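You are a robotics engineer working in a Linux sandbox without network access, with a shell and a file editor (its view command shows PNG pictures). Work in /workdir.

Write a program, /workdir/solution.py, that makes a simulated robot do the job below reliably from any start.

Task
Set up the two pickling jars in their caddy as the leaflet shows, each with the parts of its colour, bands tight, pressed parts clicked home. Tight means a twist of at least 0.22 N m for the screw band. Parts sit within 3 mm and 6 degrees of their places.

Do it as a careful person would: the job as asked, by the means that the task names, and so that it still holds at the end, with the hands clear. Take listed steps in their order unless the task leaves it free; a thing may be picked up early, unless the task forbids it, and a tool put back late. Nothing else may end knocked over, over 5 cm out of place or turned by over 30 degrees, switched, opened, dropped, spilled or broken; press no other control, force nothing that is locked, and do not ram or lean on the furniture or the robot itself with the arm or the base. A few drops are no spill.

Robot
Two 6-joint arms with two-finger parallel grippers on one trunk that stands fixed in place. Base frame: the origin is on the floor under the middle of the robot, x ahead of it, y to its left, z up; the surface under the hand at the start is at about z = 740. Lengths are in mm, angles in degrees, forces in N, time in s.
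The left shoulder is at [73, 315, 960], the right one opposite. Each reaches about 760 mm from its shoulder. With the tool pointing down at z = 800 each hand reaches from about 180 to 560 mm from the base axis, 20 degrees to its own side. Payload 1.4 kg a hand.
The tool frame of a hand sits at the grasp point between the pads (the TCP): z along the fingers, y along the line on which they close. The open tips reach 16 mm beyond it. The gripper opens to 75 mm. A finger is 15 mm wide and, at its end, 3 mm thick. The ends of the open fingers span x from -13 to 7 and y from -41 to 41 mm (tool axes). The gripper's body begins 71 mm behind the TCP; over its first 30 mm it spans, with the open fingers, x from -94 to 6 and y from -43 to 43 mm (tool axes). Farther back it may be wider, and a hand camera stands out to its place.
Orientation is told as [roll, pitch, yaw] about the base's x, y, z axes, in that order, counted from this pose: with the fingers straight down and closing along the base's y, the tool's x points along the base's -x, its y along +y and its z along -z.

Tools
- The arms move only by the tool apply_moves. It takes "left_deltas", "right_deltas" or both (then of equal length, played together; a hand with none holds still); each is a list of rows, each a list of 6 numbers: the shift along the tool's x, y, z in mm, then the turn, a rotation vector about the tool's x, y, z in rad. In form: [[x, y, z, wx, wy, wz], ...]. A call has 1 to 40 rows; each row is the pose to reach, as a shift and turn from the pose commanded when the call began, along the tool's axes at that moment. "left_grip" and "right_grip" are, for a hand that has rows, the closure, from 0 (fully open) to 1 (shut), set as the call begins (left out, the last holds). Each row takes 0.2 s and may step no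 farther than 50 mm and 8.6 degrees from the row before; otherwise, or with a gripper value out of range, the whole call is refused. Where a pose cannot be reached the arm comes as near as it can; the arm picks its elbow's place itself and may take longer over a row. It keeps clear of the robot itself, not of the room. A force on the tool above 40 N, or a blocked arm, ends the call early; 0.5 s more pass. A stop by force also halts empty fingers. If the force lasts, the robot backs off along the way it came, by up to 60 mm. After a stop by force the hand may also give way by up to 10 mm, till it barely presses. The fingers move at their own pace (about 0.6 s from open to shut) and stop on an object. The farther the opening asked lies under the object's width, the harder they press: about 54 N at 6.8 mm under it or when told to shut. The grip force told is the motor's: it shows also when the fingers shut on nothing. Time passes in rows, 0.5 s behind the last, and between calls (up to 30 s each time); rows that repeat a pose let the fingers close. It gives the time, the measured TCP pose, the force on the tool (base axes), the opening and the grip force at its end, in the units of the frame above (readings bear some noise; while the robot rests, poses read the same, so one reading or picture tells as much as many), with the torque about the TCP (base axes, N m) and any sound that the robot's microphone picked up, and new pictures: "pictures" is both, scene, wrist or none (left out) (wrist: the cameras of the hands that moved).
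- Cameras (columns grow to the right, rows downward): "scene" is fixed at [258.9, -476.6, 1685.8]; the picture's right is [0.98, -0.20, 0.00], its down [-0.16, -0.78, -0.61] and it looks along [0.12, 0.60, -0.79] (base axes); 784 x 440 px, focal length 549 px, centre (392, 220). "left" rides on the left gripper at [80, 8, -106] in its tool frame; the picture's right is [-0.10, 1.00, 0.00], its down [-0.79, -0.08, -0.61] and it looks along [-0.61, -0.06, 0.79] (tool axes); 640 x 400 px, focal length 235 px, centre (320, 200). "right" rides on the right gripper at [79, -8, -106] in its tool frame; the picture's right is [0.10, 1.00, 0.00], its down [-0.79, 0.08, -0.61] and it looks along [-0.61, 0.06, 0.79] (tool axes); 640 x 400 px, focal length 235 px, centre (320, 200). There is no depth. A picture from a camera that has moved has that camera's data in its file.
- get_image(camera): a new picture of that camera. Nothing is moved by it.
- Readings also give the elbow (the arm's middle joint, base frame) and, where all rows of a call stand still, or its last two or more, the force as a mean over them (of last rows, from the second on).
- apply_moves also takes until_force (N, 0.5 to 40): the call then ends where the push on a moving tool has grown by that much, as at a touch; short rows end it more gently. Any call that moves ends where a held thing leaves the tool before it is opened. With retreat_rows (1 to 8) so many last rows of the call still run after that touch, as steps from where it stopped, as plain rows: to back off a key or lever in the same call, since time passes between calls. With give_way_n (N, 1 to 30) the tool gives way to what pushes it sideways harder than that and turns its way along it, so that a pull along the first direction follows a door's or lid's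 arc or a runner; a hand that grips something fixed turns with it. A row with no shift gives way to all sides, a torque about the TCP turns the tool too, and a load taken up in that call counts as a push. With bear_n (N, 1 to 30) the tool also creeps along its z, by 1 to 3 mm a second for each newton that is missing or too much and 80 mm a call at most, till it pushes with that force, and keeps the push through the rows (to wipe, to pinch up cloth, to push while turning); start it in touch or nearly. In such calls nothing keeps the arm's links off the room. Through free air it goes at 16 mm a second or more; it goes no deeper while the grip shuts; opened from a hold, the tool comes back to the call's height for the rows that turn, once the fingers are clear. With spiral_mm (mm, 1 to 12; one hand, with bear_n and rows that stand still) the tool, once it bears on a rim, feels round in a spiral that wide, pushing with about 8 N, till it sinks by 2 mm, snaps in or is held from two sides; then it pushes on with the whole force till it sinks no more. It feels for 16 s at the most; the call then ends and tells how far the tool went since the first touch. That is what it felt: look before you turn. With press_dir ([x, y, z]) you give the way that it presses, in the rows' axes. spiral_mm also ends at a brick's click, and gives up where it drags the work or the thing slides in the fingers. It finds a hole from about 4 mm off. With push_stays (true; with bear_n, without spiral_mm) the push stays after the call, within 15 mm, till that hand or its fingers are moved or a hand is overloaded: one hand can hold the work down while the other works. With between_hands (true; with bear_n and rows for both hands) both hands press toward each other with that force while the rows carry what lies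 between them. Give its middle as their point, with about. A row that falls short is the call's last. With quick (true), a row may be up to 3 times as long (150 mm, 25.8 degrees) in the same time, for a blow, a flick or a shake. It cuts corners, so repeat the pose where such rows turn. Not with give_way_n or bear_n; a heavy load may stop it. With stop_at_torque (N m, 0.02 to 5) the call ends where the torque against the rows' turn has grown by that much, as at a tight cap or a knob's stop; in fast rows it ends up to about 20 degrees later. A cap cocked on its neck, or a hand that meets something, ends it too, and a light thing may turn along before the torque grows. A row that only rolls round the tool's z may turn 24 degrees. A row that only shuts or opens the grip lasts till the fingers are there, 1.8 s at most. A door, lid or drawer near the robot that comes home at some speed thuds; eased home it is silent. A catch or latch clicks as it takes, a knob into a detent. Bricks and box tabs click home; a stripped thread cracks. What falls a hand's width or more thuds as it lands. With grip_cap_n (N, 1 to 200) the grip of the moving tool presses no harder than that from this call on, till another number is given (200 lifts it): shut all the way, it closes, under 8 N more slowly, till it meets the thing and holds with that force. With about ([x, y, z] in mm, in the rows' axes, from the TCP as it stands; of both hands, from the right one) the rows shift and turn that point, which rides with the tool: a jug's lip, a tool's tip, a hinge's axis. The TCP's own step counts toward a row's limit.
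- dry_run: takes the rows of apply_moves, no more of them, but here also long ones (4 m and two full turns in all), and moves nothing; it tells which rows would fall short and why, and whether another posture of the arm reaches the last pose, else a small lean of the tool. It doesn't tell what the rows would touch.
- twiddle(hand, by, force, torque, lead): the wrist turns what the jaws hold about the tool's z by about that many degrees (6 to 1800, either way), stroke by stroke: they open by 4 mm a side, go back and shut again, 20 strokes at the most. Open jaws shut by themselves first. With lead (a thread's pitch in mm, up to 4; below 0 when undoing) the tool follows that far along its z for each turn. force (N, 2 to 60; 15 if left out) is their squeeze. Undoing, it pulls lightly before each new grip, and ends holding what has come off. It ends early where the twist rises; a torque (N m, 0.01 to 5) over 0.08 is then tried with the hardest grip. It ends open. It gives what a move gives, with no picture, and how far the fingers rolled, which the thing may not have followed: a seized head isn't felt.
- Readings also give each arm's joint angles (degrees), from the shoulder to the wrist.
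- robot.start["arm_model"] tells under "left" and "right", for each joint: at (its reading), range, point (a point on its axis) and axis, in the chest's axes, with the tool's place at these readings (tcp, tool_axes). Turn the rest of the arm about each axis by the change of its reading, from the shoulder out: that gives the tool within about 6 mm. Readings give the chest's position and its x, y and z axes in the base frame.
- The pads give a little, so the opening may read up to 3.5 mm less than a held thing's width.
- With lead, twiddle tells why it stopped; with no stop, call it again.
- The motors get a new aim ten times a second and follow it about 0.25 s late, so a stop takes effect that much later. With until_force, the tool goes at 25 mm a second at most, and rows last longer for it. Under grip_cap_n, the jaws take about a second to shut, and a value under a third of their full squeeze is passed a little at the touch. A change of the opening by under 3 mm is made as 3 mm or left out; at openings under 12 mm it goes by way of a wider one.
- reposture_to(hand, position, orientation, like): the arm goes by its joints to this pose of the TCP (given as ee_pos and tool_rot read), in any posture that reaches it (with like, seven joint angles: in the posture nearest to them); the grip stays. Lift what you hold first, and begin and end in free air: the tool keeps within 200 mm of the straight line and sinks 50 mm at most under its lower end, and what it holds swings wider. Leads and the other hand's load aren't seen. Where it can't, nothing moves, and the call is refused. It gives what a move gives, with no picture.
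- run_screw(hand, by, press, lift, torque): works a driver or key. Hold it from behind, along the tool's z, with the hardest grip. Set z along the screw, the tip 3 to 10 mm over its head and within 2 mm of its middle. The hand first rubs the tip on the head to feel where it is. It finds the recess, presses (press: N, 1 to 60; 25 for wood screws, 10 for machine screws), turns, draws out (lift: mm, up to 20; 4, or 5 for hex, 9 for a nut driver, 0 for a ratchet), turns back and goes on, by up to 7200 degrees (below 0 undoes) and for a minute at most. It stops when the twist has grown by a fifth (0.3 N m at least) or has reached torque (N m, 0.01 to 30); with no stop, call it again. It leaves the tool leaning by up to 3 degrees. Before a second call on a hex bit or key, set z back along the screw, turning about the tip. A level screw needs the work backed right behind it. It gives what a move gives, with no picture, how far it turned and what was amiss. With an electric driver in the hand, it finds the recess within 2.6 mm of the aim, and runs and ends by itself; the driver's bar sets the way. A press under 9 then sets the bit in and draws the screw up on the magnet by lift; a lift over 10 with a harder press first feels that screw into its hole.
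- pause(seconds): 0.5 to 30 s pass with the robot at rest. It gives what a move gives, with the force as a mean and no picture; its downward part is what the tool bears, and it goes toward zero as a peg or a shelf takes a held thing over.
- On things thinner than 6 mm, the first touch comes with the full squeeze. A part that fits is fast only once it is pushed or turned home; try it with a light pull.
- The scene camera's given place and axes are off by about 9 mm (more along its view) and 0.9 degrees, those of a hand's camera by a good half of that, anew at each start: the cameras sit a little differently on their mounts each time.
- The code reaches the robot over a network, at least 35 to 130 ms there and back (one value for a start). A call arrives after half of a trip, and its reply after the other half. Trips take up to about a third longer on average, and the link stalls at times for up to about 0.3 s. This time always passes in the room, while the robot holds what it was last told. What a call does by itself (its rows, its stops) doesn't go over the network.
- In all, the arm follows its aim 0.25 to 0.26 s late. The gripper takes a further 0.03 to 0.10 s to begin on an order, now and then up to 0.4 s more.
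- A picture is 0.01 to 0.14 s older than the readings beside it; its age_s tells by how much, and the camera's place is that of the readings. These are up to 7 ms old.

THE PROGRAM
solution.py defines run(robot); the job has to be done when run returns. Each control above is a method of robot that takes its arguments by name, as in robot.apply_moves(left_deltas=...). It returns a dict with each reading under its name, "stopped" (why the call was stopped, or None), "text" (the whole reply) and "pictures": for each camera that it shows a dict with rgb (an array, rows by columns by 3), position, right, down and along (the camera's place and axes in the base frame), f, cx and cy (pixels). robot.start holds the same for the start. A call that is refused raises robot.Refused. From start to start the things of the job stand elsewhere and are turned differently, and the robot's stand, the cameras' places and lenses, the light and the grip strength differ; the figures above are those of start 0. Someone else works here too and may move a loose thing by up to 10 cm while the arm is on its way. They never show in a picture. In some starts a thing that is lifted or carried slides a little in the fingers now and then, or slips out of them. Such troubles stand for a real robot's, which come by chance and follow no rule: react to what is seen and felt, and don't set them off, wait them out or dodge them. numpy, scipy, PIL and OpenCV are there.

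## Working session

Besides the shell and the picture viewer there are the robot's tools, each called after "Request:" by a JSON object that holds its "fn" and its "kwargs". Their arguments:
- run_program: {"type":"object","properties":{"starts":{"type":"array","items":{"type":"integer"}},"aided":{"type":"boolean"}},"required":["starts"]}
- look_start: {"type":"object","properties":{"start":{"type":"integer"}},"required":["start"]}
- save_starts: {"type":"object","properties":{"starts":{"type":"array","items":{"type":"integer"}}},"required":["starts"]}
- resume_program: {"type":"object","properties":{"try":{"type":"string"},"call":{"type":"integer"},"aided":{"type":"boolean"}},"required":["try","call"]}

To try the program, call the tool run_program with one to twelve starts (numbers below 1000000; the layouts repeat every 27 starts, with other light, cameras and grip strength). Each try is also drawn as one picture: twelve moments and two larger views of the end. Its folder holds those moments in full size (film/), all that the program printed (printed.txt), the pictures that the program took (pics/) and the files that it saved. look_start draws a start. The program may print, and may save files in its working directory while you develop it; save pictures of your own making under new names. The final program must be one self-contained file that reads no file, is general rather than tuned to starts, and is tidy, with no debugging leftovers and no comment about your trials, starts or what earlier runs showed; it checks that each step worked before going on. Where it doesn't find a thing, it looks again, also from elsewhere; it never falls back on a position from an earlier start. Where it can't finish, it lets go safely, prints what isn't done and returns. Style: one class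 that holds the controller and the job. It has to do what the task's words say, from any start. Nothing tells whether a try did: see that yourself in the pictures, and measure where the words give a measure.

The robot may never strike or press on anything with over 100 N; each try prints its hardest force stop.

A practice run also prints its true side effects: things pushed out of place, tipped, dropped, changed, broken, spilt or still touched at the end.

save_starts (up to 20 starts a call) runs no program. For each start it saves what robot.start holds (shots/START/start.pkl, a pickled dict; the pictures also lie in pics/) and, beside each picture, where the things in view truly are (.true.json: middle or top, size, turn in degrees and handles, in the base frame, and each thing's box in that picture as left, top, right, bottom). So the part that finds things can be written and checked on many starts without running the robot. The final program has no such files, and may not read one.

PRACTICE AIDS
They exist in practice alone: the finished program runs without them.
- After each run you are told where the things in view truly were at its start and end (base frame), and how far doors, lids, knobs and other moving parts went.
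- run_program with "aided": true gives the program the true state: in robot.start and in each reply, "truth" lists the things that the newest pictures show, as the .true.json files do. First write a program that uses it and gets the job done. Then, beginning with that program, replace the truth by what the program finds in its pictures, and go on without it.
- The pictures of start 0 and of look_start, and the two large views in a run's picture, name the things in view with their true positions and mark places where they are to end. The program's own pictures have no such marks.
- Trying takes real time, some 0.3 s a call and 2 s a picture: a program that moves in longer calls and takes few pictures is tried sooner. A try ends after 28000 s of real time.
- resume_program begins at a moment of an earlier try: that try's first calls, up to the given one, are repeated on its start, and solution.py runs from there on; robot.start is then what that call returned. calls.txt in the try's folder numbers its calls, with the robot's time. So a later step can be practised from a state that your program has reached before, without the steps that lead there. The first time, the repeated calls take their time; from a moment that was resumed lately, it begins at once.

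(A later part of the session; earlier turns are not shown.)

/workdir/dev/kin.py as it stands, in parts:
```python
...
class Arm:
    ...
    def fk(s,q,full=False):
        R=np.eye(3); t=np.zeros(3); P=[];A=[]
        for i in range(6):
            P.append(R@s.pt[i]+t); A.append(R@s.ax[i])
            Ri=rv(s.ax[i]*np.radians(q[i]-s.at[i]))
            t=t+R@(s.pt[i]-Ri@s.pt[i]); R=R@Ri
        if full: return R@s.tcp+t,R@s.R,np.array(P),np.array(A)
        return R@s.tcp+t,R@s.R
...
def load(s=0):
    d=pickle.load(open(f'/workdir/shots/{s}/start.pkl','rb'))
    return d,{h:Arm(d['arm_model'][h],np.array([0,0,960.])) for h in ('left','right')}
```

View /workdir/v/a.png

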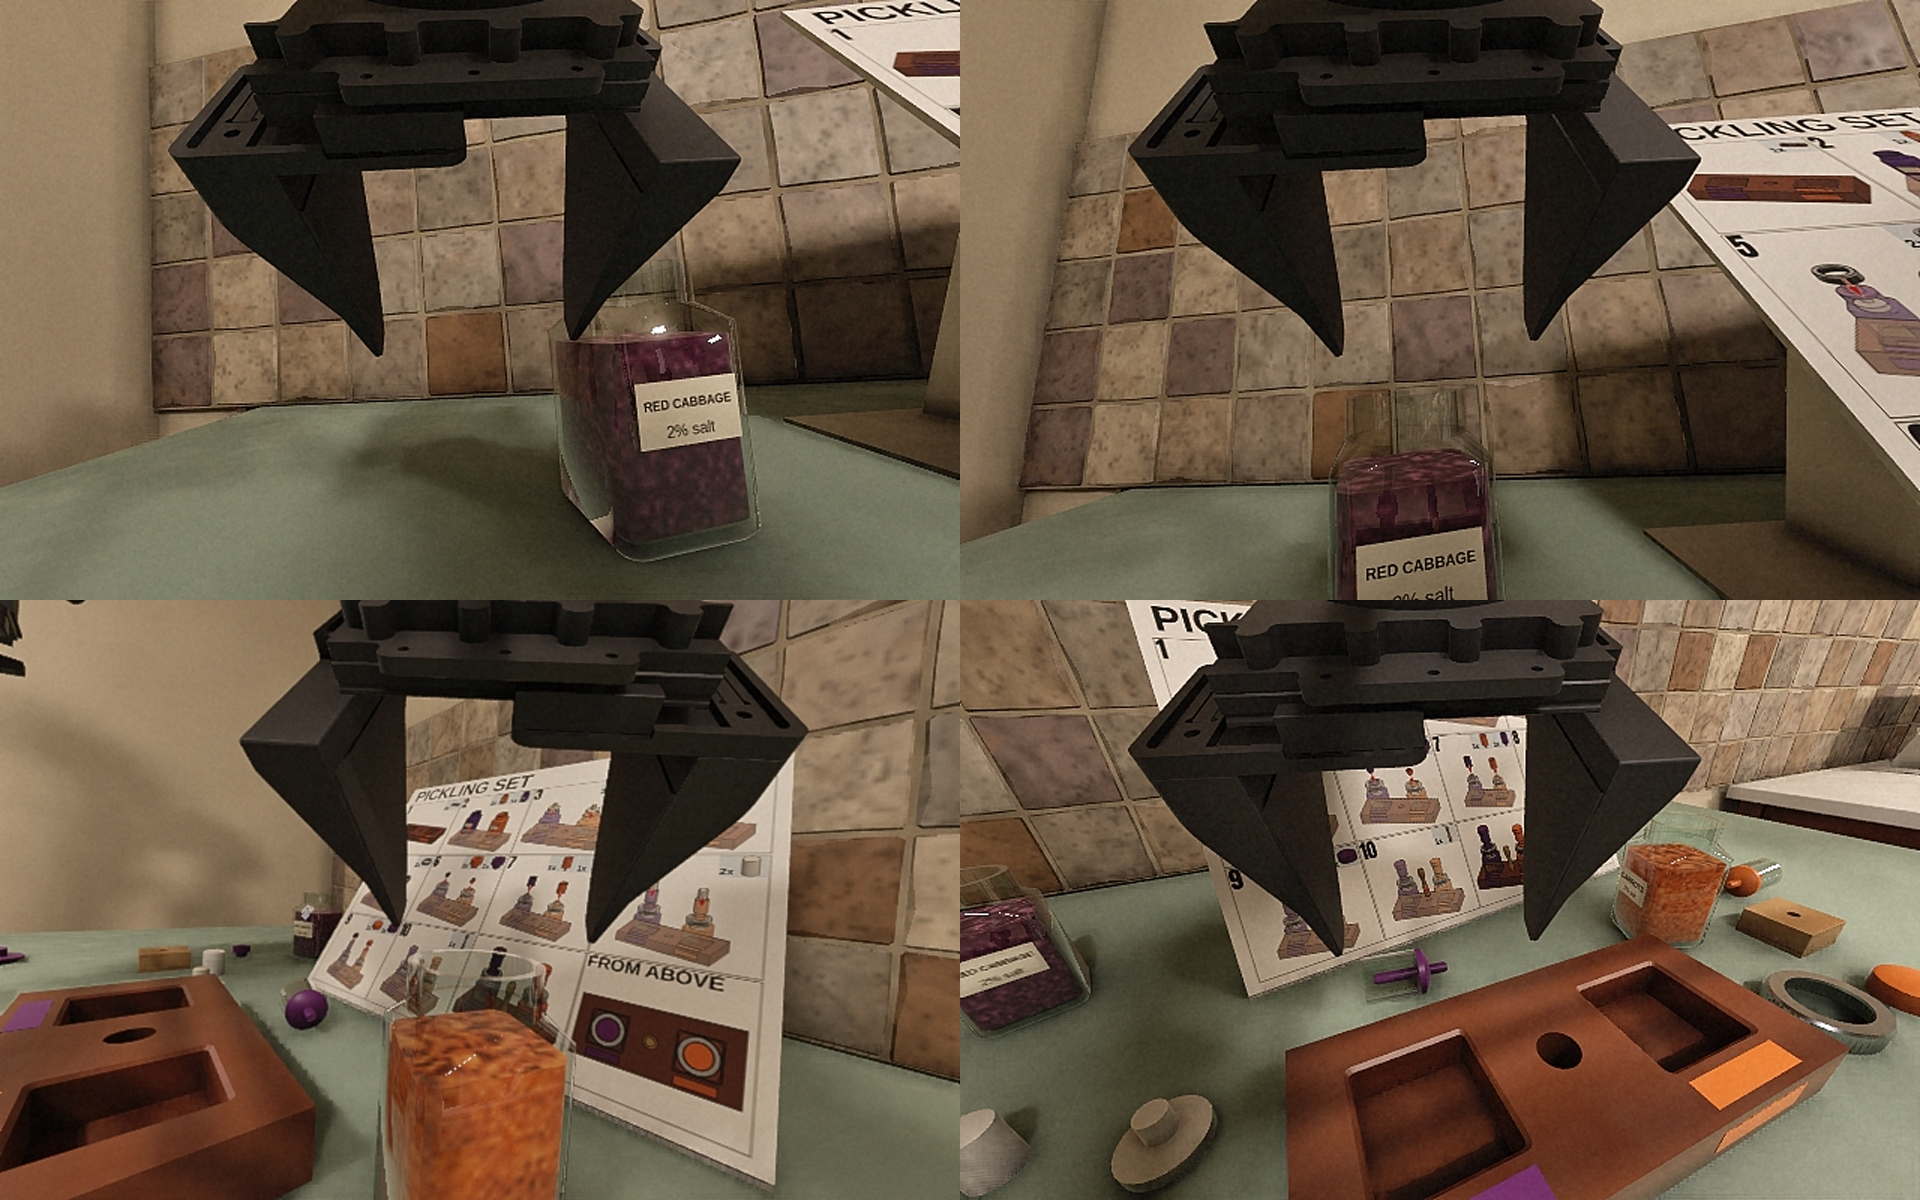

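```bash
cd /workdir/dev; df -h /workdir | tail -1; python - <<'E'
from kin import *
np.set_printoptions(precision=2,suppress=True,linewidth=200)
for s in (0,7,25):
    d,A=load(s)
    print(s,d['chest position'],d['chest axes'])
    for h in A:
        p,R,P,X=A[h].fk([0,0,90,90,90,0],True); print(h,p,R.round(3).tolist(),P.round(1).tolist(),X.round(3).tolist(),A[h].rng.tolist())
print(list(d.keys())); print(d['arm_model']['left'])
print(np.array([load(s)[0]['chest position'] for s in range(40)]).std(0))
for s in range(27):
    d,A=load(s); print(s,d['left_ee_pos'],d['left_tool_rot'],d['right_ee_pos'],d['right_tool_rot'])
E
```

```text
/dev/vda        252G  1.9G   80G   3% /
0 [0.1, 0.0, 960.0] [[1.0, 0.0, 0.0], [0.0, 1.0, 0.0], [0.0, 0.0, 1.0]]
left [ 281.07  299.96 1043.64] [[-1.0, 0.0, 0.0], [0.0, 1.0, -0.0], [-0.0, -0.0, -1.0]] [[60.0, 300.0, 919.1], [80.0, 300.0, 960.0], [80.0, 300.0, 1224.0], [325.1, 300.0, 1284.0], [364.5, 300.0, 1210.0], [325.0, 300.0, 1174.7]] [[0.0, 0.0, -1.0], [0.0, 1.0, 0.0], [0.0, 1.0, 0.0], [0.0, 1.0, 0.0], [1.0, -0.0, 0.0], [-0.0, 0.0, 1.0]] [[-148.0, 173.0], [-88.0, 118.0], [2.0, 175.0], [-88.0, 88.0], [2.0, 178.0], [-118.0, 118.0]]
right [ 280.98 -300.03 1043.69] [[-1.0, 0.0, 0.0], [0.0, 1.0, -0.0], [-0.0, -0.0, -1.0]] [[60.0, -300.0, 919.1], [80.0, -300.0, 960.0], [80.0, -300.0, 1224.0], [325.0, -300.0, 1284.0], [364.5, -300.0, 1210.0], [325.0, -300.0, 1174.7]] [[0.0, 0.0, 1.0], [0.0, 1.0, 0.0], [0.0, 1.0, 0.0], [0.0, 1.0, 0.0], [-1.0, 0.0, 0.0], [0.0, 0.0, -1.0]] [[-148.0, 173.0], [-88.0, 118.0], [2.0, 175.0], [-88.0, 88.0], [2.0, 178.0], [-118.0, 118.0]]
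7 [0.0, -0.1, 960.0] [[1.0, 0.0, 0.0], [0.0, 1.0, 0.0], [0.0, 0.0, 1.0]]
left [ 280.97  299.97 1043.72] [[-1.0, 0.0, -0.0], [0.0, 1.0, -0.0], [0.0, -0.0, -1.0]] [[60.0, 300.0, 919.1], [80.0, 299.9, 960.0], [80.0, 299.9, 1224.0], [325.0, 300.0, 1284.0], [364.5, 300.0, 1210.0], [325.0, 300.0, 1174.7]] [[0.0, 0.0, -1.0], [0.0, 1.0, 0.0], [0.0, 1.0, -0.0], [0.0, 1.0, 0.0], [1.0, -0.0, 0.0], [0.0, 0.0, 1.0]] [[-148.0, 173.0], [-88.0, 118.0], [2.0, 175.0], [-88.0, 88.0], [2.0, 178.0], [-118.0, 118.0]]
right [ 281.08 -300.03 1043.68] [[-1.0, -0.0, 0.0], [-0.0, 1.0, -0.0], [-0.0, -0.0, -1.0]] [[60.0, -300.0, 919.1], [80.0, -300.0, 960.0], [80.0, -300.0, 1224.0], [325.0, -300.0, 1284.0], [364.5, -300.0, 1210.0], [325.1, -300.0, 1174.7]] [[0.0, 0.0, 1.0], [-0.0, 1.0, 0.0], [-0.0, 1.0, 0.0], [-0.0, 1.0, 0.0], [-1.0, -0.0, -0.0], [0.0, -0.0, -1.0]] [[-148.0, 173.0], [-88.0, 118.0], [2.0, 175.0], [-88.0, 88.0], [2.0, 178.0], [-118.0, 118.0]]
25 [-0.1, 0.0, 960.1] [[1.0, 0.0, 0.0], [0.0, 1.0, 0.0], [0.0, 0.0, 1.0]]
left [ 281.03  300.   1043.67] [[-1.0, -0.0, -0.0], [-0.0, 1.0, -0.0], [0.0, -0.0, -1.0]] [[60.0, 300.0, 919.1], [80.0, 300.0, 960.0], [80.0, 300.0, 1224.0], [325.0, 300.0, 1284.0], [364.6, 300.0, 1210.0], [325.0, 300.0, 1174.7]] [[0.0, 0.0, -1.0], [-0.0, 1.0, 0.0], [-0.0, 1.0, -0.0], [-0.0, 1.0, -0.0], [1.0, -0.0, -0.0], [0.0, 0.0, 1.0]] [[-148.0, 173.0], [-88.0, 118.0], [2.0, 175.0], [-88.0, 88.0], [2.0, 178.0], [-118.0, 118.0]]
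right [ 281.06 -299.97 1043.63] [[-1.0, -0.0, 0.0], [-0.0, 1.0, 0.0], [-0.0, 0.0, -1.0]] [[60.0, -300.0, 919.1], [80.1, -299.9, 960.0], [80.0, -300.0, 1224.0], [325.0, -299.9, 1283.9], [364.5, -300.0, 1210.0], [325.0, -300.0, 1174.6]] [[0.0, 0.0, 1.0], [-0.0, 1.0, 0.0], [-0.0, 1.0, -0.0], [-0.0, 1.0, 0.0], [-1.0, -0.0, -0.0], [0.0, -0.0, -1.0]] [[-148.0, 173.0], [-88.0, 118.0], [2.0, 175.0], [-88.0, 88.0], [2.0, 178.0], [-118.0, 118.0]]
['stopped', 'text', 't', 'left_ee_pos', 'left_tool_rot', 'left_ft_force', 'left_moment', 'left_gripper_width', 'left_grasp_force', 'left_joint angles', 'left_elbow', 'right_ee_pos', 'right_tool_rot', 'right_ft_force', 'right_moment', 'right_gripper_width', 'right_grasp_force', 'right_joint angles', 'right_elbow', 'chest position', 'chest axes', 'pictures', 'arm_model']
{'at': [-27.18, 5.33, 0.0, 102.73, 71.61, 90.62, -26.88], 'range': [[-148.0, 173.0], [-88.0, 118.0], [0.0, 0.0], [2.0, 175.0], [-88.0, 88.0], [2.0, 178.0], [-118.0, 118.0]], 'point': [[60.0, 300.0, -40.9], [77.8, 309.1, 0.0], [77.8, 309.1, 0.0], [99.6, 320.3, 262.9], [323.4, 435.2, 243.9], [358.9, 453.5, 170.2], [323.7, 435.8, 134.6]], 'axis': [[0.0, 0.0, -1.0], [-0.4568, 0.8896, 0.0], [0.0, 0.0, 0.0], [-0.4568, 0.8896, 0.0], [-0.4568, 0.8896, 0.0], [0.8896, 0.4567, 0.0057], [-0.0001, -0.0122, 0.9999]], 'slides': [False, False, False, False, False, False, False], 'tcp': [279.8, 437.2, 3.6], 'tool_axes': [[-1.0, -0.0053, -0.0002], [-0.0053, 0.9999, 0.0122], [0.0001, 0.0122, -0.9999]]}
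[0.09 0.09 0.11]
0 [207.6, 516.0, 965.9] [0.1, -0.1, 0.1] [298.2, -396.2, 964.0] [-0.4, 0.8, 0.0]
1 [282.1, 433.0, 964.5] [0.6, -0.1, 0.4] [337.8, -201.6, 967.2] [0.4, 0.0, 0.1]
2 [278.7, 281.2, 967.8] [0.3, -0.2, 0.0] [303.6, -395.1, 965.9] [-0.5, 0.0, -0.3]
3 [295.1, 407.8, 998.5] [0.4, 0.4, 0.1] [328.5, -294.8, 967.1] [0.3, -0.1, -0.1]
4 [252.7, 100.9, 1023.3] [-0.5, 0.1, -0.1] [308.6, -124.4, 996.3] [0.4, 0.1, 0.3]
5 [258.5, 83.1, 1020.0] [-0.4, 0.2, -0.3] [303.5, -135.1, 1014.2] [0.3, 0.3, 0.2]
6 [273.1, -4.9, 970.0] [-0.3, -0.3, -0.2] [277.0, -280.0, 1016.6] [0.4, -0.1, -0.1]
7 [271.7, -37.0, 970.2] [-0.2, -0.6, -0.2] [249.8, -363.0, 993.2] [0.2, -0.1, 0.4]
8 [295.3, 263.7, 967.0] [0.2, -0.4, 0.0] [309.1, -372.3, 964.5] [-0.5, 0.5, -0.1]
9 [315.7, 355.0, 966.1] [0.5, 0.1, 0.4] [308.0, -374.5, 995.5] [-0.2, -0.2, 0.5]
10 [297.4, 443.0, 994.3] [0.2, 0.1, 0.0] [272.9, 12.9, 968.4] [-0.1, -0.3, 0.2]
11 [271.5, 38.9, 996.5] [-0.4, -0.7, -0.2] [347.9, -183.3, 967.1] [0.4, 0.3, 0.0]
12 [270.9, -23.8, 969.5] [-0.7, 0.0, -0.3] [344.9, -382.1, 967.5] [0.3, -0.5, 0.6]
13 [321.5, 88.8, 968.2] [-0.4, -0.2, -0.1] [340.5, -199.5, 967.6] [0.5, -0.1, -0.1]
14 [305.6, 250.8, 1026.7] [0.2, -0.1, 0.1] [268.9, -43.1, 968.5] [0.9, -0.1, 0.3]
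15 [273.2, 15.8, 968.4] [-0.1, -0.5, -0.2] [285.8, -301.8, 1021.7] [0.4, 0.0, 0.6]
16 [269.9, 38.1, 968.4] [0.6, -0.1, -0.2] [326.3, -222.1, 968.5] [0.4, -0.2, 0.0]
17 [264.3, 71.0, 1005.2] [0.0, -0.4, -0.1] [303.8, -252.8, 968.3] [0.6, -0.6, 0.0]
18 [298.4, 405.7, 991.4] [0.7, 0.0, 0.2] [291.0, -266.3, 1016.0] [0.4, -0.3, -0.1]
19 [266.6, 63.2, 992.3] [0.0, -0.4, -0.2] [311.4, -242.5, 1024.4] [0.5, -0.4, -0.1]
20 [336.2, 206.8, 968.7] [-0.5, -0.2, 0.1] [315.2, -108.2, 969.1] [0.7, -0.2, -0.1]
21 [317.0, 99.2, 969.5] [-0.6, 0.0, -0.2] [348.5, -187.4, 968.6] [-0.2, -0.4, 0.1]
22 [283.3, 430.9, 965.2] [0.9, 0.0, 0.2] [297.1, -150.2, 966.8] [0.3, 0.2, 0.0]
23 [273.4, 18.8, 969.3] [-0.1, -0.6, -0.2] [342.9, -346.8, 968.6] [0.3, -0.5, 0.7]
24 [311.1, 377.2, 968.1] [0.8, -0.1, 0.3] [327.5, -325.2, 967.9] [0.3, 0.0, 0.5]
25 [279.7, 437.1, 963.8] [0.7, 0.0, 0.3] [341.2, -196.5, 967.1] [0.3, 0.1, 0.1]
26 [296.4, 407.7, 966.0] [0.7, 0.2, 0.2] [297.5, -259.1, 1033.3] [0.3, -0.1, -0.1]
```

```bash
cd /workdir/dev; cat > k2.py <<'E'
import numpy as np
from types import SimpleNamespace as Record
from scipy.spatial.transform import Rotation
JOINTS = [0, 1, 3, 4, 5, 6]
DOWN = np.diag([-1.0, 1.0, -1.0])
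def turn(vector):
    return Rotation.from_rotvec(vector).as_matrix()
def frame(p=(0, 0, 0), R=np.eye(3)):
    p, R = np.asarray(p, float), np.asarray(R, float)
    T = np.zeros(np.broadcast_shapes(p.shape[:-1], R.shape[:-2]) + (4, 4))
    T[..., :3, :3], T[..., :3, 3], T[..., 3, 3] = R, p, 1
    return T
def spin(axis, angle):
    c, s = np.cos(angle), np.sin(angle)
    i, j = (axis + 1) % 3, (axis + 2) % 3
    R = np.zeros(np.shape(angle) + (3, 3))
    R[..., axis, axis], R[..., i, i], R[..., j, j], R[..., i, j], R[..., j, i] = 1, c, c, -s, s
    return R
def attitude(yaw, pitch):
    return spin(2, yaw) @ spin(1, pitch) @ DOWN
AXES = [2, 1, 1, 1, 0, 2]
REST = np.radians([0, 0, 90, 90, 90, 0])
def arm_geometry(model, chest):
    points = np.array(model['point'])[JOINTS] + chest
    axes = np.array(model['axis'])[JOINTS]
    tcp = np.array(model['tcp']) + chest
    back = REST - np.radians(model['at'])[JOINTS]
    for i in range(6):
        R = turn(axes[i] * back[i])
        points[i + 1:] = (points[i + 1:] - points[i]) @ R.T + points[i]
        axes[i + 1:] = axes[i + 1:] @ R.T
        tcp = R @ (tcp - points[i]) + points[i]
    points, tcp = points.round(), tcp.round(1)
    points[4] = points[5] = points[5, 0], points[5, 1], points[4, 2]
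    sign = np.sign(axes[range(6), AXES])
    limits = np.sort(sign[:, None] * (np.radians(model['range'])[JOINTS] - REST[:, None]), axis=1)
    return Record(points=points, tcp=tcp, sign=sign, limits=limits)
def links(g, q):
    T, out = np.eye(4), []
    for i, axis in enumerate(AXES):
        T = T @ frame(g.points[i] - (g.points[i - 1] if i else 0), spin(axis, q[..., i]))
        out.append(T)
    return np.stack(out + [T @ frame(g.tcp - g.points[5], DOWN)], axis=-3)
def joints_for(g, T):
    R = T[..., :3, :3] @ DOWN
    w = T[..., :3, 3] - R @ (g.tcp - g.points[5]) - g.points[0]
    q0 = np.arctan2(w[..., 1], w[..., 0])
    M = spin(2, -q0) @ R
    lean = np.arctan2(M[..., 0, 2], M[..., 2, 2])
    plane = (g.points[1:5] - g.points[:4]) @ [1, 0, 1j]
    reach = np.hypot(w[..., 0], w[..., 1]) + 1j * w[..., 2] - plane[0] - plane[3] * np.exp(-1j * lean)
    a, b = abs(plane[1]), abs(plane[2])
    bend = np.arccos(np.clip((abs(reach) ** 2 - a * a - b * b) / (2 * a * b), -1, 1))
    q2 = bend + np.angle(plane[2] / plane[1])
    q1 = np.angle((plane[1] + plane[2] * np.exp(-1j * q2)) / reach)
    q3 = np.angle(np.exp(1j * (lean - q1 - q2)))
    return np.stack([q0, q1, q2, q3, -np.arcsin(np.clip(M[..., 1, 2], -1, 1)), np.arctan2(M[..., 1, 0], M[..., 1, 1])], axis=-1)
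def readq(g, rep, h):
    return g.sign * (np.radians(rep[h + '_joint angles'])[JOINTS] - REST)
if __name__ == '__main__':
    import pickle
    np.set_printoptions(precision=2,suppress=True,linewidth=200)
    for s in (0,7):
        d=pickle.load(open(f'/workdir/shots/{s}/start.pkl','rb'))
        for h in ('left','right'):
            g=arm_geometry(d['arm_model'][h],np.round(d['chest position'])); q=readq(g,d,h); T=links(g,q)[-1]
            print(g.tcp,T[:3,3],d[h+'_ee_pos'],np.degrees(joints_for(g,T)-q),np.degrees(g.limits).tolist())
    q=np.random.uniform(g.limits[:,0]*.6,g.limits[:,1]*.6,(1000,6)); print(np.percentile(abs(joints_for(g,links(g,q)[:,-1])-q).max(1),[50,70,90]))
    print(d['text'])
E
python k2.py
cat > ../solution.py <<'E'
import sys,pickle; sys.path.insert(0,'/workdir/dev')
from k2 import *
np.set_printoptions(precision=2,suppress=True,linewidth=200)
def run(robot):
    S=robot.start; H=('left','right'); log=[]
    G={h:arm_geometry(S['arm_model'][h],np.round(S['chest position'])) for h in H}
    cmd={h:readq(G[h],S,h) for h in H}
    def go(Q,tag,hold=2,**kw):
        n=int(max(1,max(np.ceil(np.degrees(abs(Q[h]-cmd[h]).max())/3.5) for h in Q)))
        rows={}
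        for h in Q:
            qs=cmd[h]+(Q[h]-cmd[h])*(np.arange(1,n+1)/n)[:,None]
            D=np.linalg.inv(links(G[h],cmd[h])[-1])@links(G[h],qs)[:,-1]
            r=np.c_[D[:,:3,3],Rotation.from_matrix(D[:,:3,:3]).as_rotvec()].tolist()
            rows[h+'_deltas']=r+[r[-1]]*hold; cmd[h]=Q[h]
        rep=robot.apply_moves(**rows,**kw); log.append((tag,dict(cmd),rep))
        if rep['stopped'] or 'reach' in rep['text']: print(tag,rep['stopped'],rep['text'][-300:])
        return rep
    def ik(h,p,yaw,pitch):
        s=1 if h=='left' else -1
        return joints_for(G[h],frame(np.array(p)*[1,s,1],attitude(np.radians(yaw*s),np.radians(pitch))))
    go({h:ik(h,[400,380,950],0,-20) for h in H},'init',left_grip=1,right_grip=1)
    for d in [1]*8+[-1]*18+[1]*18: go({h:cmd[h]+np.radians(.2)*d for h in H},'step')
    rng=np.random.default_rng(1)
    for i in range(14):
        pitch=rng.uniform(-45,0); p=[rng.uniform(300,450)-pitch*2,rng.uniform(330,480),rng.uniform(900,960)]
        go({h:ik(h,p,rng.uniform(-30,40),pitch) for h in H},'big')
        for j in range(2):
            go({h:cmd[h]+np.radians(2.5)*rng.choice([-1,1],6) for h in H},'mid',hold=2*j)
            go({h:cmd[h] for h in H},'rest',hold=2)
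    h='right'
    for pitch,x in ((0,400),(-30,480),(-42,520)):
        go({h:ik(h,[x,450,860],0,pitch)},'up'); go({h:ik(h,[x,450,775],0,pitch)},'near')
        z=775
        for i in range(26):
            z-=2.5; rep=go({h:ik(h,[x,450,z],0,pitch)},f'press{pitch}')
            if rep['stopped'] or rep[h+'_mean force'][2]>30: break
        for i in range(6):
            z+=5; rep=go({h:ik(h,[x,450,z],0,pitch)},f'press{pitch}')
        go({h:ik(h,[x,450,860],0,pitch)},'up')
    pickle.dump((G,log),open('log.pkl','wb'))
E
```

```text
[ 281.1  300.  1043.6] [208.03 516.1  966.09] [207.6, 516.0, 965.9] [-0. -0. -0.  0. -0.  0.] [[-173.0, 148.0], [-88.0, 118.00000000000001], [-88.0, 85.0], [-178.0, -2.0000000000000027], [-88.0, 88.0], [-118.00000000000001, 118.00000000000001]]
[ 281.  -300.  1043.7] [ 298.49 -396.36  964.01] [298.2, -396.2, 964.0] [ 0. -0.  0. -0.  0. -0.] [[-148.0, 173.0], [-88.0, 118.00000000000001], [-88.0, 85.0], [-178.0, -2.0000000000000027], [-88.0, 88.0], [-118.00000000000001, 118.00000000000001]]
[ 281.   300.  1043.7] [271.53 -36.94 970.48] [271.7, -37.0, 970.2] [ 0. -0. -0.  0.  0.  0.] [[-173.0, 148.0], [-88.0, 118.00000000000001], [-88.0, 85.0], [-178.0, -2.0000000000000027], [-88.0, 88.0], [-118.00000000000001, 118.00000000000001]]
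[ 281.1 -300.  1043.7] [ 249.52 -362.82  993.16] [249.8, -363.0, 993.2] [-0. -0.  0. -0.  0.  0.] [[-148.0, 173.0], [-88.0, 118.00000000000001], [-88.0, 85.0], [-178.0, -2.0000000000000027], [-88.0, 88.0], [-118.00000000000001, 118.00000000000001]]
[0. 0. 0.]
t: 0.0
left_ee_pos: [271.7, -37.0, 970.2]
left_tool_rot: [-0.2, -0.6, -0.2]
left_ft_force: [0.0, -0.3, -0.6]
left_moment: [0.03, 0.02, -0.02]
left_gripper_width: 75.0
left_grasp_force: 0.1
left_joint angles: [53.0, 34.8, 0.0, 61.1, 83.5, 90.4, 52.7]
left_elbow: [162.8, 163.9, 1177.2]
right_ee_pos: [249.8, -363.0, 993.2]
right_tool_rot: [0.2, -0.1, 0.4]
right_ft_force: [-0.1, -0.5, 0.0]
right_moment: [0.0, -0.02, -0.02]
right_gripper_width: 75.0
right_grasp_force: 0.1
right_joint angles: [-15.2, -6.6, 0.0, 107.8, 78.8, 89.7, -15.6]
right_elbow: [50.2, -296.9, 1221.9]
chest position: [0.0, -0.1, 960.0]
chest axes: [[1.0, 0.0, 0.0], [0.0, 1.0, 0.0], [0.0, 0.0, 1.0]]
```

Request:
{"fn": "run_program", "kwargs": {"starts": [0,54]}}

```text
start 0: the program crashed; ended at 73 s after 57 calls; force stops 0; side effects: none; picture: runs/007_start0/film.png
truly, at the start (base frame, mm): jar caddy middle [471.0, 171.0, 757.0], turned -91.0 degrees; cabbage jar middle [686.0, 474.0, 791.0], turned -69.0 degrees; pickle weight middle [525.0, 356.0, 754.0], turned -32.0 degrees; purple jar lid middle [357.0, 602.0, 749.0], turned 151.0 degrees; float bell middle [546.0, 430.0, 755.0], turned -39.0 degrees; carrot jar middle [558.0, -9.0, 791.0], turned 159.0 degrees; pickle weight middle [303.0, -118.0, 754.0], turned 119.0 degrees; orange jar lid middle [443.0, -283.0, 749.0], turned -164.0 degrees; float bell middle [315.0, 64.0, 755.0], turned -138.0 degrees; wooden tamper middle [274.0, 202.0, 803.0],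 turned -104.0 degrees; screw band middle [314.0, 306.0, 747.0], turned -11.0 degrees; purple grommet middle [594.0, 525.0, 748.0], turned 140.0 degrees; purple airlock middle [579.0, 216.0, 756.0], turned -100.0 degrees; purple dust cap middle [304.0, 416.0, 747.0], turned -21.0 degrees; screw band middle [443.0, -15.0, 747.0], turned 176.0 degrees; orange grommet middle [345.0, 233.0, 748.0], turned 28.0 degrees
truly, at the end (base frame, mm): jar caddy middle [471.0, 171.0, 757.0], turned -91.0 degrees; cabbage jar middle [686.0, 474.0, 791.0], turned -69.0 degrees; pickle weight middle [525.0, 356.0, 754.0], turned -32.0 degrees; purple jar lid middle [357.0, 602.0, 749.0], turned 151.0 degrees; float bell middle [546.0, 430.0, 755.0], turned -39.0 degrees; carrot jar middle [558.0, -9.0, 791.0], turned 159.0 degrees; pickle weight middle [303.0, -118.0, 754.0], turned 119.0 degrees; float bell middle [315.0, 64.0, 755.0], turned -138.0 degrees; wooden tamper middle [274.0, 202.0, 803.0], turned -104.0 degrees; screw band middle [314.0, 306.0, 747.0], turned -11.0 degrees; purple grommet middle [594.0, 525.0, 748.0], turned 140.0 degrees; purple airlock middle [579.0, 216.0, 756.0], turned -100.0 degrees; purple dust cap middle [304.0, 416.0, 747.0], turned -21.0 degrees; screw band middle [443.0, -15.0, 747.0], turned 176.0 degrees; orange grommet middle [345.0, 233.0, 748.0], turned 28.0 degrees; orange airlock middle [570.0, -153.0, 756.0], turned 92.0 degrees
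Traceback (most recent call last):
  File "solution.py", line 29, in run
    go({h:cmd[h]+np.radians(2.5)*rng.choice([-1,1],6) for h in H},'mid',hold=2*j)
    ~~^^^^^^^^^^^^^^^^^^^^^^^^^^^^^^^^^^^^^^^^^^^^^^^^^^^^^^^^^^^^^^^^^^^^^^^^^^^
  File "solution.py", line 16, in go
    rep=robot.apply_moves(**rows,**kw); log.append((tag,dict(cmd),rep))
Refused: row 1 steps farther than a row can; nothing moved

start 54: the program crashed; ended at 71 s after 57 calls; force stops 0; side effects: none; picture: runs/007_start54/film.png
truly, at the start (base frame, mm): jar caddy middle [471.0, 171.0, 757.0], turned -91.0 degrees; cabbage jar middle [686.0, 474.0, 791.0], turned -69.0 degrees; pickle weight middle [525.0, 356.0, 754.0], turned -32.0 degrees; purple jar lid middle [357.0, 602.0, 749.0], turned 151.0 degrees; float bell middle [546.0, 430.0, 755.0], turned -39.0 degrees; carrot jar middle [558.0, -9.0, 791.0], turned 159.0 degrees; pickle weight middle [303.0, -118.0, 754.0], turned 119.0 degrees; orange jar lid middle [443.0, -283.0, 749.0], turned -164.0 degrees; float bell middle [315.0, 64.0, 755.0], turned -138.0 degrees; wooden tamper middle [274.0, 202.0, 803.0], turned -104.0 degrees; screw band middle [314.0, 306.0, 747.0], turned -11.0 degrees; purple grommet middle [594.0, 525.0, 748.0], turned 140.0 degrees; purple airlock middle [579.0, 216.0, 756.0], turned -100.0 degrees; purple dust cap middle [304.0, 416.0, 747.0], turned -21.0 degrees; screw band middle [443.0, -15.0, 747.0], turned 176.0 degrees; orange grommet middle [345.0, 233.0, 748.0], turned 28.0 degrees
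truly, at the end (base frame, mm): jar caddy middle [471.0, 171.0, 757.0], turned -91.0 degrees; cabbage jar middle [686.0, 474.0, 791.0], turned -69.0 degrees; pickle weight middle [525.0, 356.0, 754.0], turned -32.0 degrees; purple jar lid middle [357.0, 602.0, 749.0], turned 151.0 degrees; float bell middle [546.0, 430.0, 755.0], turned -39.0 degrees; carrot jar middle [558.0, -9.0, 791.0], turned 159.0 degrees; pickle weight middle [303.0, -118.0, 754.0], turned 119.0 degrees; orange jar lid middle [443.0, -283.0, 749.0], turned -164.0 degrees; float bell middle [315.0, 64.0, 755.0], turned -138.0 degrees; wooden tamper middle [274.0, 202.0, 803.0], turned -104.0 degrees; screw band middle [314.0, 306.0, 747.0], turned -11.0 degrees; purple grommet middle [594.0, 525.0, 748.0], turned 140.0 degrees; purple airlock middle [579.0, 216.0, 756.0], turned -100.0 degrees; purple dust cap middle [304.0, 416.0, 747.0], turned -21.0 degrees; screw band middle [443.0, -15.0, 747.0], turned 176.0 degrees; orange grommet middle [345.0, 233.0, 748.0], turned 28.0 degrees
Traceback (most recent call last):
  File "solution.py", line 29, in run
    go({h:cmd[h]+np.radians(2.5)*rng.choice([-1,1],6) for h in H},'mid',hold=2*j)
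    ~~^^^^^^^^^^^^^^^^^^^^^^^^^^^^^^^^^^^^^^^^^^^^^^^^^^^^^^^^^^^^^^^^^^^^^^^^^^^
  File "solution.py", line 16, in go
    rep=robot.apply_moves(**rows,**kw); log.append((tag,dict(cmd),rep))
Refused: row 1 steps farther than a row can; nothing moved
```

```bash
cd /workdir; sed -i 's/np.degrees(abs(Q\[h\]-cmd\[h\]).max())\/3.5/max(np.degrees(abs(Q[h]-cmd[h]).max())\/3,np.degrees(abs(Q[h]-cmd[h]).sum())\/8)/' solution.py; cat runs/007_start0/pics/*left*.json 2>/dev/null | head -5; cat start0/pics/000_left.json
```

```text
{"position": [128.5, 522.5, 1072.8], "right": [0.095, 0.9955, 0.0028], "down": [0.7868, -0.0767, 0.6125], "along": [0.6098, -0.0559, -0.7905], "f": 235.3, "cx": 320.0, "cy": 200.0, "age_s": 0.03}{"position": [128.5, 522.5, 1072.8], "right": [0.095, 0.9955, 0.0028], "down": [0.7868, -0.0767, 0.6125], "along": [0.6098, -0.0559, -0.7905], "f": 235.3, "cx": 320.0, "cy": 200.0, "age_s": 0.03}
```

Request:
{"fn": "run_program", "kwargs": {"starts": [0]}}

```text
start 0: the program ran to its end; ended at 313 s after 215 calls; force stops 0; side effects: none; picture: runs/008_start0/film.png
truly, at the start (base frame, mm): jar caddy middle [471.0, 171.0, 757.0], turned -91.0 degrees; cabbage jar middle [686.0, 474.0, 791.0], turned -69.0 degrees; pickle weight middle [525.0, 356.0, 754.0], turned -32.0 degrees; purple jar lid middle [357.0, 602.0, 749.0], turned 151.0 degrees; float bell middle [546.0, 430.0, 755.0], turned -39.0 degrees; carrot jar middle [558.0, -9.0, 791.0], turned 159.0 degrees; pickle weight middle [303.0, -118.0, 754.0], turned 119.0 degrees; orange jar lid middle [443.0, -283.0, 749.0], turned -164.0 degrees; float bell middle [315.0, 64.0, 755.0], turned -138.0 degrees; wooden tamper middle [274.0, 202.0, 803.0], turned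 -104.0 degrees; screw band middle [314.0, 306.0, 747.0], turned -11.0 degrees; purple grommet middle [594.0, 525.0, 748.0], turned 140.0 degrees; purple airlock middle [579.0, 216.0, 756.0], turned -100.0 degrees; purple dust cap middle [304.0, 416.0, 747.0], turned -21.0 degrees; screw band middle [443.0, -15.0, 747.0], turned 176.0 degrees; orange grommet middle [345.0, 233.0, 748.0], turned 28.0 degrees
truly, at the end (base frame, mm): jar caddy middle [471.0, 171.0, 757.0], turned -91.0 degrees; cabbage jar middle [686.0, 474.0, 791.0], turned -69.0 degrees; pickle weight middle [525.0, 356.0, 754.0], turned -32.0 degrees; purple jar lid middle [357.0, 602.0, 749.0], turned 151.0 degrees; float bell middle [546.0, 430.0, 755.0], turned -39.0 degrees; carrot jar middle [558.0, -9.0, 791.0], turned 159.0 degrees; pickle weight middle [303.0, -118.0, 754.0], turned 119.0 degrees; orange jar lid middle [443.0, -283.0, 749.0], turned -164.0 degrees; float bell middle [315.0, 64.0, 755.0], turned -138.0 degrees; wooden tamper middle [274.0, 202.0, 803.0], turned -104.0 degrees; screw band middle [314.0, 306.0, 747.0], turned -11.0 degrees; purple grommet middle [594.0, 525.0, 748.0], turned 140.0 degrees; purple airlock middle [579.0, 216.0, 756.0], turned -100.0 degrees; purple dust cap middle [304.0, 416.0, 747.0], turned -21.0 degrees; screw band middle [443.0, -15.0, 747.0], turned 176.0 degrees; orange grommet middle [345.0, 233.0, 748.0], turned 28.0 degrees
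```

```bash
cd /workdir/dev; cat > id1.py <<'E'
import pickle,sys
from k2 import *
np.set_printoptions(precision=2,suppress=True,linewidth=200)
G,log=pickle.load(open('/workdir/runs/008_start0/log.pkl','rb'))
def Tread(rep,h): return frame(rep[h+'_ee_pos'],Rotation.from_euler('xyz',rep[h+'_tool_rot'],degrees=True).as_matrix()@DOWN)
if __name__=='__main__':
  h='right'
  for i,(tag,cmd,rep) in enumerate(log[:45:2]):
    print(i,*[np.degrees(cmd[h]-joints_for(G[h],Tread(rep,h))) for h in G],rep['right_mean force'])
  h='right'
  for i,(tag,cmd,rep) in enumerate(log[45:85]):
    prev=log[44+i]
    print(tag,np.sign(cmd[h]-prev[1][h]).astype(int),np.degrees(cmd[h]-joints_for(G[h],Tread(rep,h))),rep['t'])
E
python id1.py
```

```text
0 [-0.13  0.12 -0.19 -0.48 -0.29  0.45] [ 0.07  0.11  0.25 -0.7   0.3   0.  ] [-1.26, -0.14, -0.14]
1 [-0.04  0.21  0.2  -0.17  0.12  0.61] [ 0.08  0.31  0.39 -0.07  0.13  0.09] [-0.24, -0.15, -0.06]
2 [0.04 0.42 0.31 0.19 0.49 0.4 ] [0.08 0.34 0.15 0.02 0.26 0.19] [-0.87, 0.4, 0.02]
3 [0.01 0.41 0.44 0.05 0.44 0.35] [-0.01  0.44  0.25  0.33  0.35  0.34] [-0.21, -0.38, 0.53]
4 [-0.    0.59  0.26  0.25  0.25  0.25] [-0.09  0.38  0.44  0.36  0.4   0.36] [-0.05, -0.45, 0.4]
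5 [-0.21  0.07 -0.11 -0.19 -0.04 -0.04] [-0.14  0.02  0.   -0.15 -0.03  0.09] [-0.78, 0.38, -0.36]
6 [-0.4  -0.25 -0.22 -0.42 -0.11 -0.1 ] [-0.26 -0.43 -0.19 -0.51 -0.06 -0.27] [-0.46, 0.24, -0.63]
7 [-0.33 -0.66 -0.49 -0.36 -0.36 -0.13] [-0.38 -0.82 -0.16 -0.49  0.03 -0.02] [0.31, 0.4, -0.43]
8 [-0.16 -0.76 -0.44 -0.31 -0.57 -0.21] [-0.28 -0.76 -0.21 -0.22 -0.21 -0.3 ] [0.21, 0.37, -0.56]
9 [-0.05 -0.78 -0.36 -0.29 -0.3  -0.24] [-0.22 -0.67 -0.33 -0.39 -0.35 -0.12] [0.76, 0.14, -0.5]
10 [-0.21 -0.72 -0.4  -0.14 -0.35 -0.42] [-0.38 -0.51 -0.66  0.08  0.01  0.04] [0.49, -0.02, -0.36]
11 [-0.13 -0.55 -0.21 -0.   -0.51 -0.41] [-0.22 -0.75 -0.29 -0.37 -0.08 -0.07] [0.11, 0.23, -0.46]
12 [-0.19 -0.72 -0.42 -0.33 -0.4  -0.44] [-0.12 -0.78 -0.36 -0.2  -0.3  -0.28] [-0.12, 0.33, -0.66]
13 [-0.16 -0.32 -0.57  0.04 -0.21 -0.35] [-0.17 -0.7  -0.56 -0.22  0.05 -0.26] [0.48, -0.12, -0.43]
14 [ 0.2   0.06 -0.25  0.06  0.04  0.06] [ 0.12 -0.19 -0.29  0.08 -0.16 -0.13] [0.12, 0.04, 0.33]
15 [ 0.13  0.39 -0.16  0.32  0.43  0.13] [0.12 0.14 0.07 0.29 0.3  0.24] [0.31, -0.01, 0.01]
16 [ 0.24  0.35  0.09  0.31  0.29 -0.01] [0.15 0.41 0.29 0.3  0.22 0.09] [-0.33, -0.14, 0.76]
17 [0.5  0.55 0.02 0.27 0.13 0.07] [0.08 0.51 0.11 0.34 0.03 0.27] [-0.17, 0.35, -0.1]
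18 [0.22 0.36 0.12 0.24 0.44 0.1 ] [0.14 0.62 0.02 0.5  0.   0.24] [0.27, -0.2, 0.69]
19 [0.23 0.34 0.31 0.27 0.29 0.02] [ 0.14  0.37 -0.02  0.38  0.15  0.23] [-0.28, -0.02, 0.19]
20 [ 0.38  0.32  0.14  0.27 -0.    0.  ] [0.29 0.33 0.14 0.22 0.15 0.01] [0.34, -0.52, 0.32]
21 [ 0.1   0.23 -0.04  0.05  0.18  0.02] [0.11 0.43 0.19 0.22 0.05 0.21] [0.28, -0.12, 0.54]
22 [-0.08  0.39  0.46  0.1   0.47  0.42] [0.18 0.47 0.05 0.3  0.16 0.26] [0.08, -0.06, 0.13]
big [ 1  1 -1  1 -1 -1] [ 0.28  0.26 -0.16  0.28 -0.41 -0.37] 58.7
mid [-1 -1  1  1  1  1] [-0.11 -0.89  0.08  0.54  0.18  0.27] 59.7
rest [0 0 0 0 0 0] [-0.12 -0.97  0.16  0.45  0.2   0.27] 60.9
mid [-1 -1  1 -1 -1 -1] [-0.07 -0.82 -0.07  0.06 -0.44 -0.66] 62.3
rest [0 0 0 0 0 0] [-0.05 -0.81 -0.1   0.07 -0.45 -0.67] 63.5
big [-1 -1  1 -1 -1 -1] [ 0.02 -0.86  0.37 -0.3  -0.75 -0.56] 67.7
mid [ 1 -1  1 -1 -1  1] [ 0.26 -0.73  0.32 -0.45 -0.39  0.35] 68.7
rest [0 0 0 0 0 0] [ 0.31 -0.69  0.25 -0.38 -0.52  0.3 ] 69.8
mid [-1  1 -1  1  1  1] [-0.26  0.5  -0.96  1.03  0.24  0.38] 71.2
rest [0 0 0 0 0 0] [-0.26  0.5  -0.96  1.03  0.24  0.38] 72.4
big [ 1  1  1 -1 -1 -1] [ 0.22  0.55  0.38 -0.52 -0.42 -0.31] 75.2
mid [1 1 1 1 1 1] [0.06 0.47 0.1  0.47 0.28 0.57] 76.2
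rest [0 0 0 0 0 0] [0.08 0.44 0.12 0.4  0.19 0.49] 77.4
mid [ 1  1  1 -1  1  1] [-0.09  0.63 -0.21  0.28  0.64  0.36] 78.8
rest [0 0 0 0 0 0] [-0.09  0.64 -0.24  0.29  0.63  0.36] 80.0
big [-1 -1 -1  1  1  1] [-0.44 -0.4  -0.74  0.96  0.59  0.6 ] 84.4
mid [-1  1 -1  1  1 -1] [-0.27  0.58 -0.96  0.92  0.49 -0.49] 85.4
rest [0 0 0 0 0 0] [-0.27  0.59 -0.94  0.9   0.49 -0.49] 86.6
mid [ 1  1  1 -1 -1 -1] [ 0.41  0.37  0.33 -0.07 -0.38 -0.35] 88.0
rest [0 0 0 0 0 0] [ 0.4   0.39  0.28 -0.04 -0.38 -0.35] 89.2
big [ 1  1 -1  1 -1 -1] [ 0.13  0.83 -0.85  0.68 -0.38 -0.18] 93.2
mid [-1 -1  1  1  1 -1] [-0.19 -0.85  0.01  0.58  0.31 -0.11] 94.2
rest [0 0 0 0 0 0] [-0.17 -0.86  0.    0.6   0.31 -0.12] 95.3
mid [-1 -1 -1 -1  1 -1] [ 0.01 -0.52 -0.87  0.1   0.25 -0.49] 96.7
rest [0 0 0 0 0 0] [ 0.01 -0.54 -0.81  0.07  0.25 -0.5 ] 97.9
big [ 1 -1  1 -1  1  1] [ 0.27 -0.6   0.09 -0.08  0.08  0.39] 101.3
mid [-1  1  1  1 -1 -1] [-0.12  0.39  0.32  0.37 -0.23 -0.43] 102.3
rest [0 0 0 0 0 0] [-0.12  0.27  0.33  0.26 -0.27 -0.44] 103.5
mid [-1 -1  1  1  1 -1] [-0.05 -0.79  0.56  0.07  0.21 -0.71] 104.9
rest [0 0 0 0 0 0] [-0.05 -0.79  0.56  0.07  0.21 -0.71] 106.1
big [ 1  1 -1  1 -1 -1] [ 0.18  0.27 -0.4   0.48 -0.15 -0.4 ] 108.7
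mid [-1 -1 -1  1  1 -1] [-0.16 -0.72 -0.68  0.45  0.24 -0.65] 109.7
rest [0 0 0 0 0 0] [-0.16 -0.66 -0.74  0.55  0.26 -0.65] 110.9
mid [ 1 -1 -1 -1  1 -1] [ 0.11 -0.46 -0.49  0.09  0.28 -0.11] 112.3
rest [0 0 0 0 0 0] [ 0.11 -0.46 -0.47  0.07  0.28 -0.11] 113.5
big [ 1 -1  1 -1 -1  1] [ 0.01 -0.81  0.52 -0.57  0.04  0.62] 117.7
mid [ 1  1  1  1 -1  1] [ 0.18  0.42  0.32  0.45 -0.25  0.43] 118.7
rest [0 0 0 0 0 0] [ 0.22  0.42  0.27  0.49 -0.38  0.39] 119.8
mid [-1 -1  1 -1 -1 -1] [-0.12 -0.52  0.24 -0.35 -0.51 -0.31] 121.2
rest [0 0 0 0 0 0] [-0.11 -0.5   0.22 -0.35 -0.51 -0.32] 122.4
```

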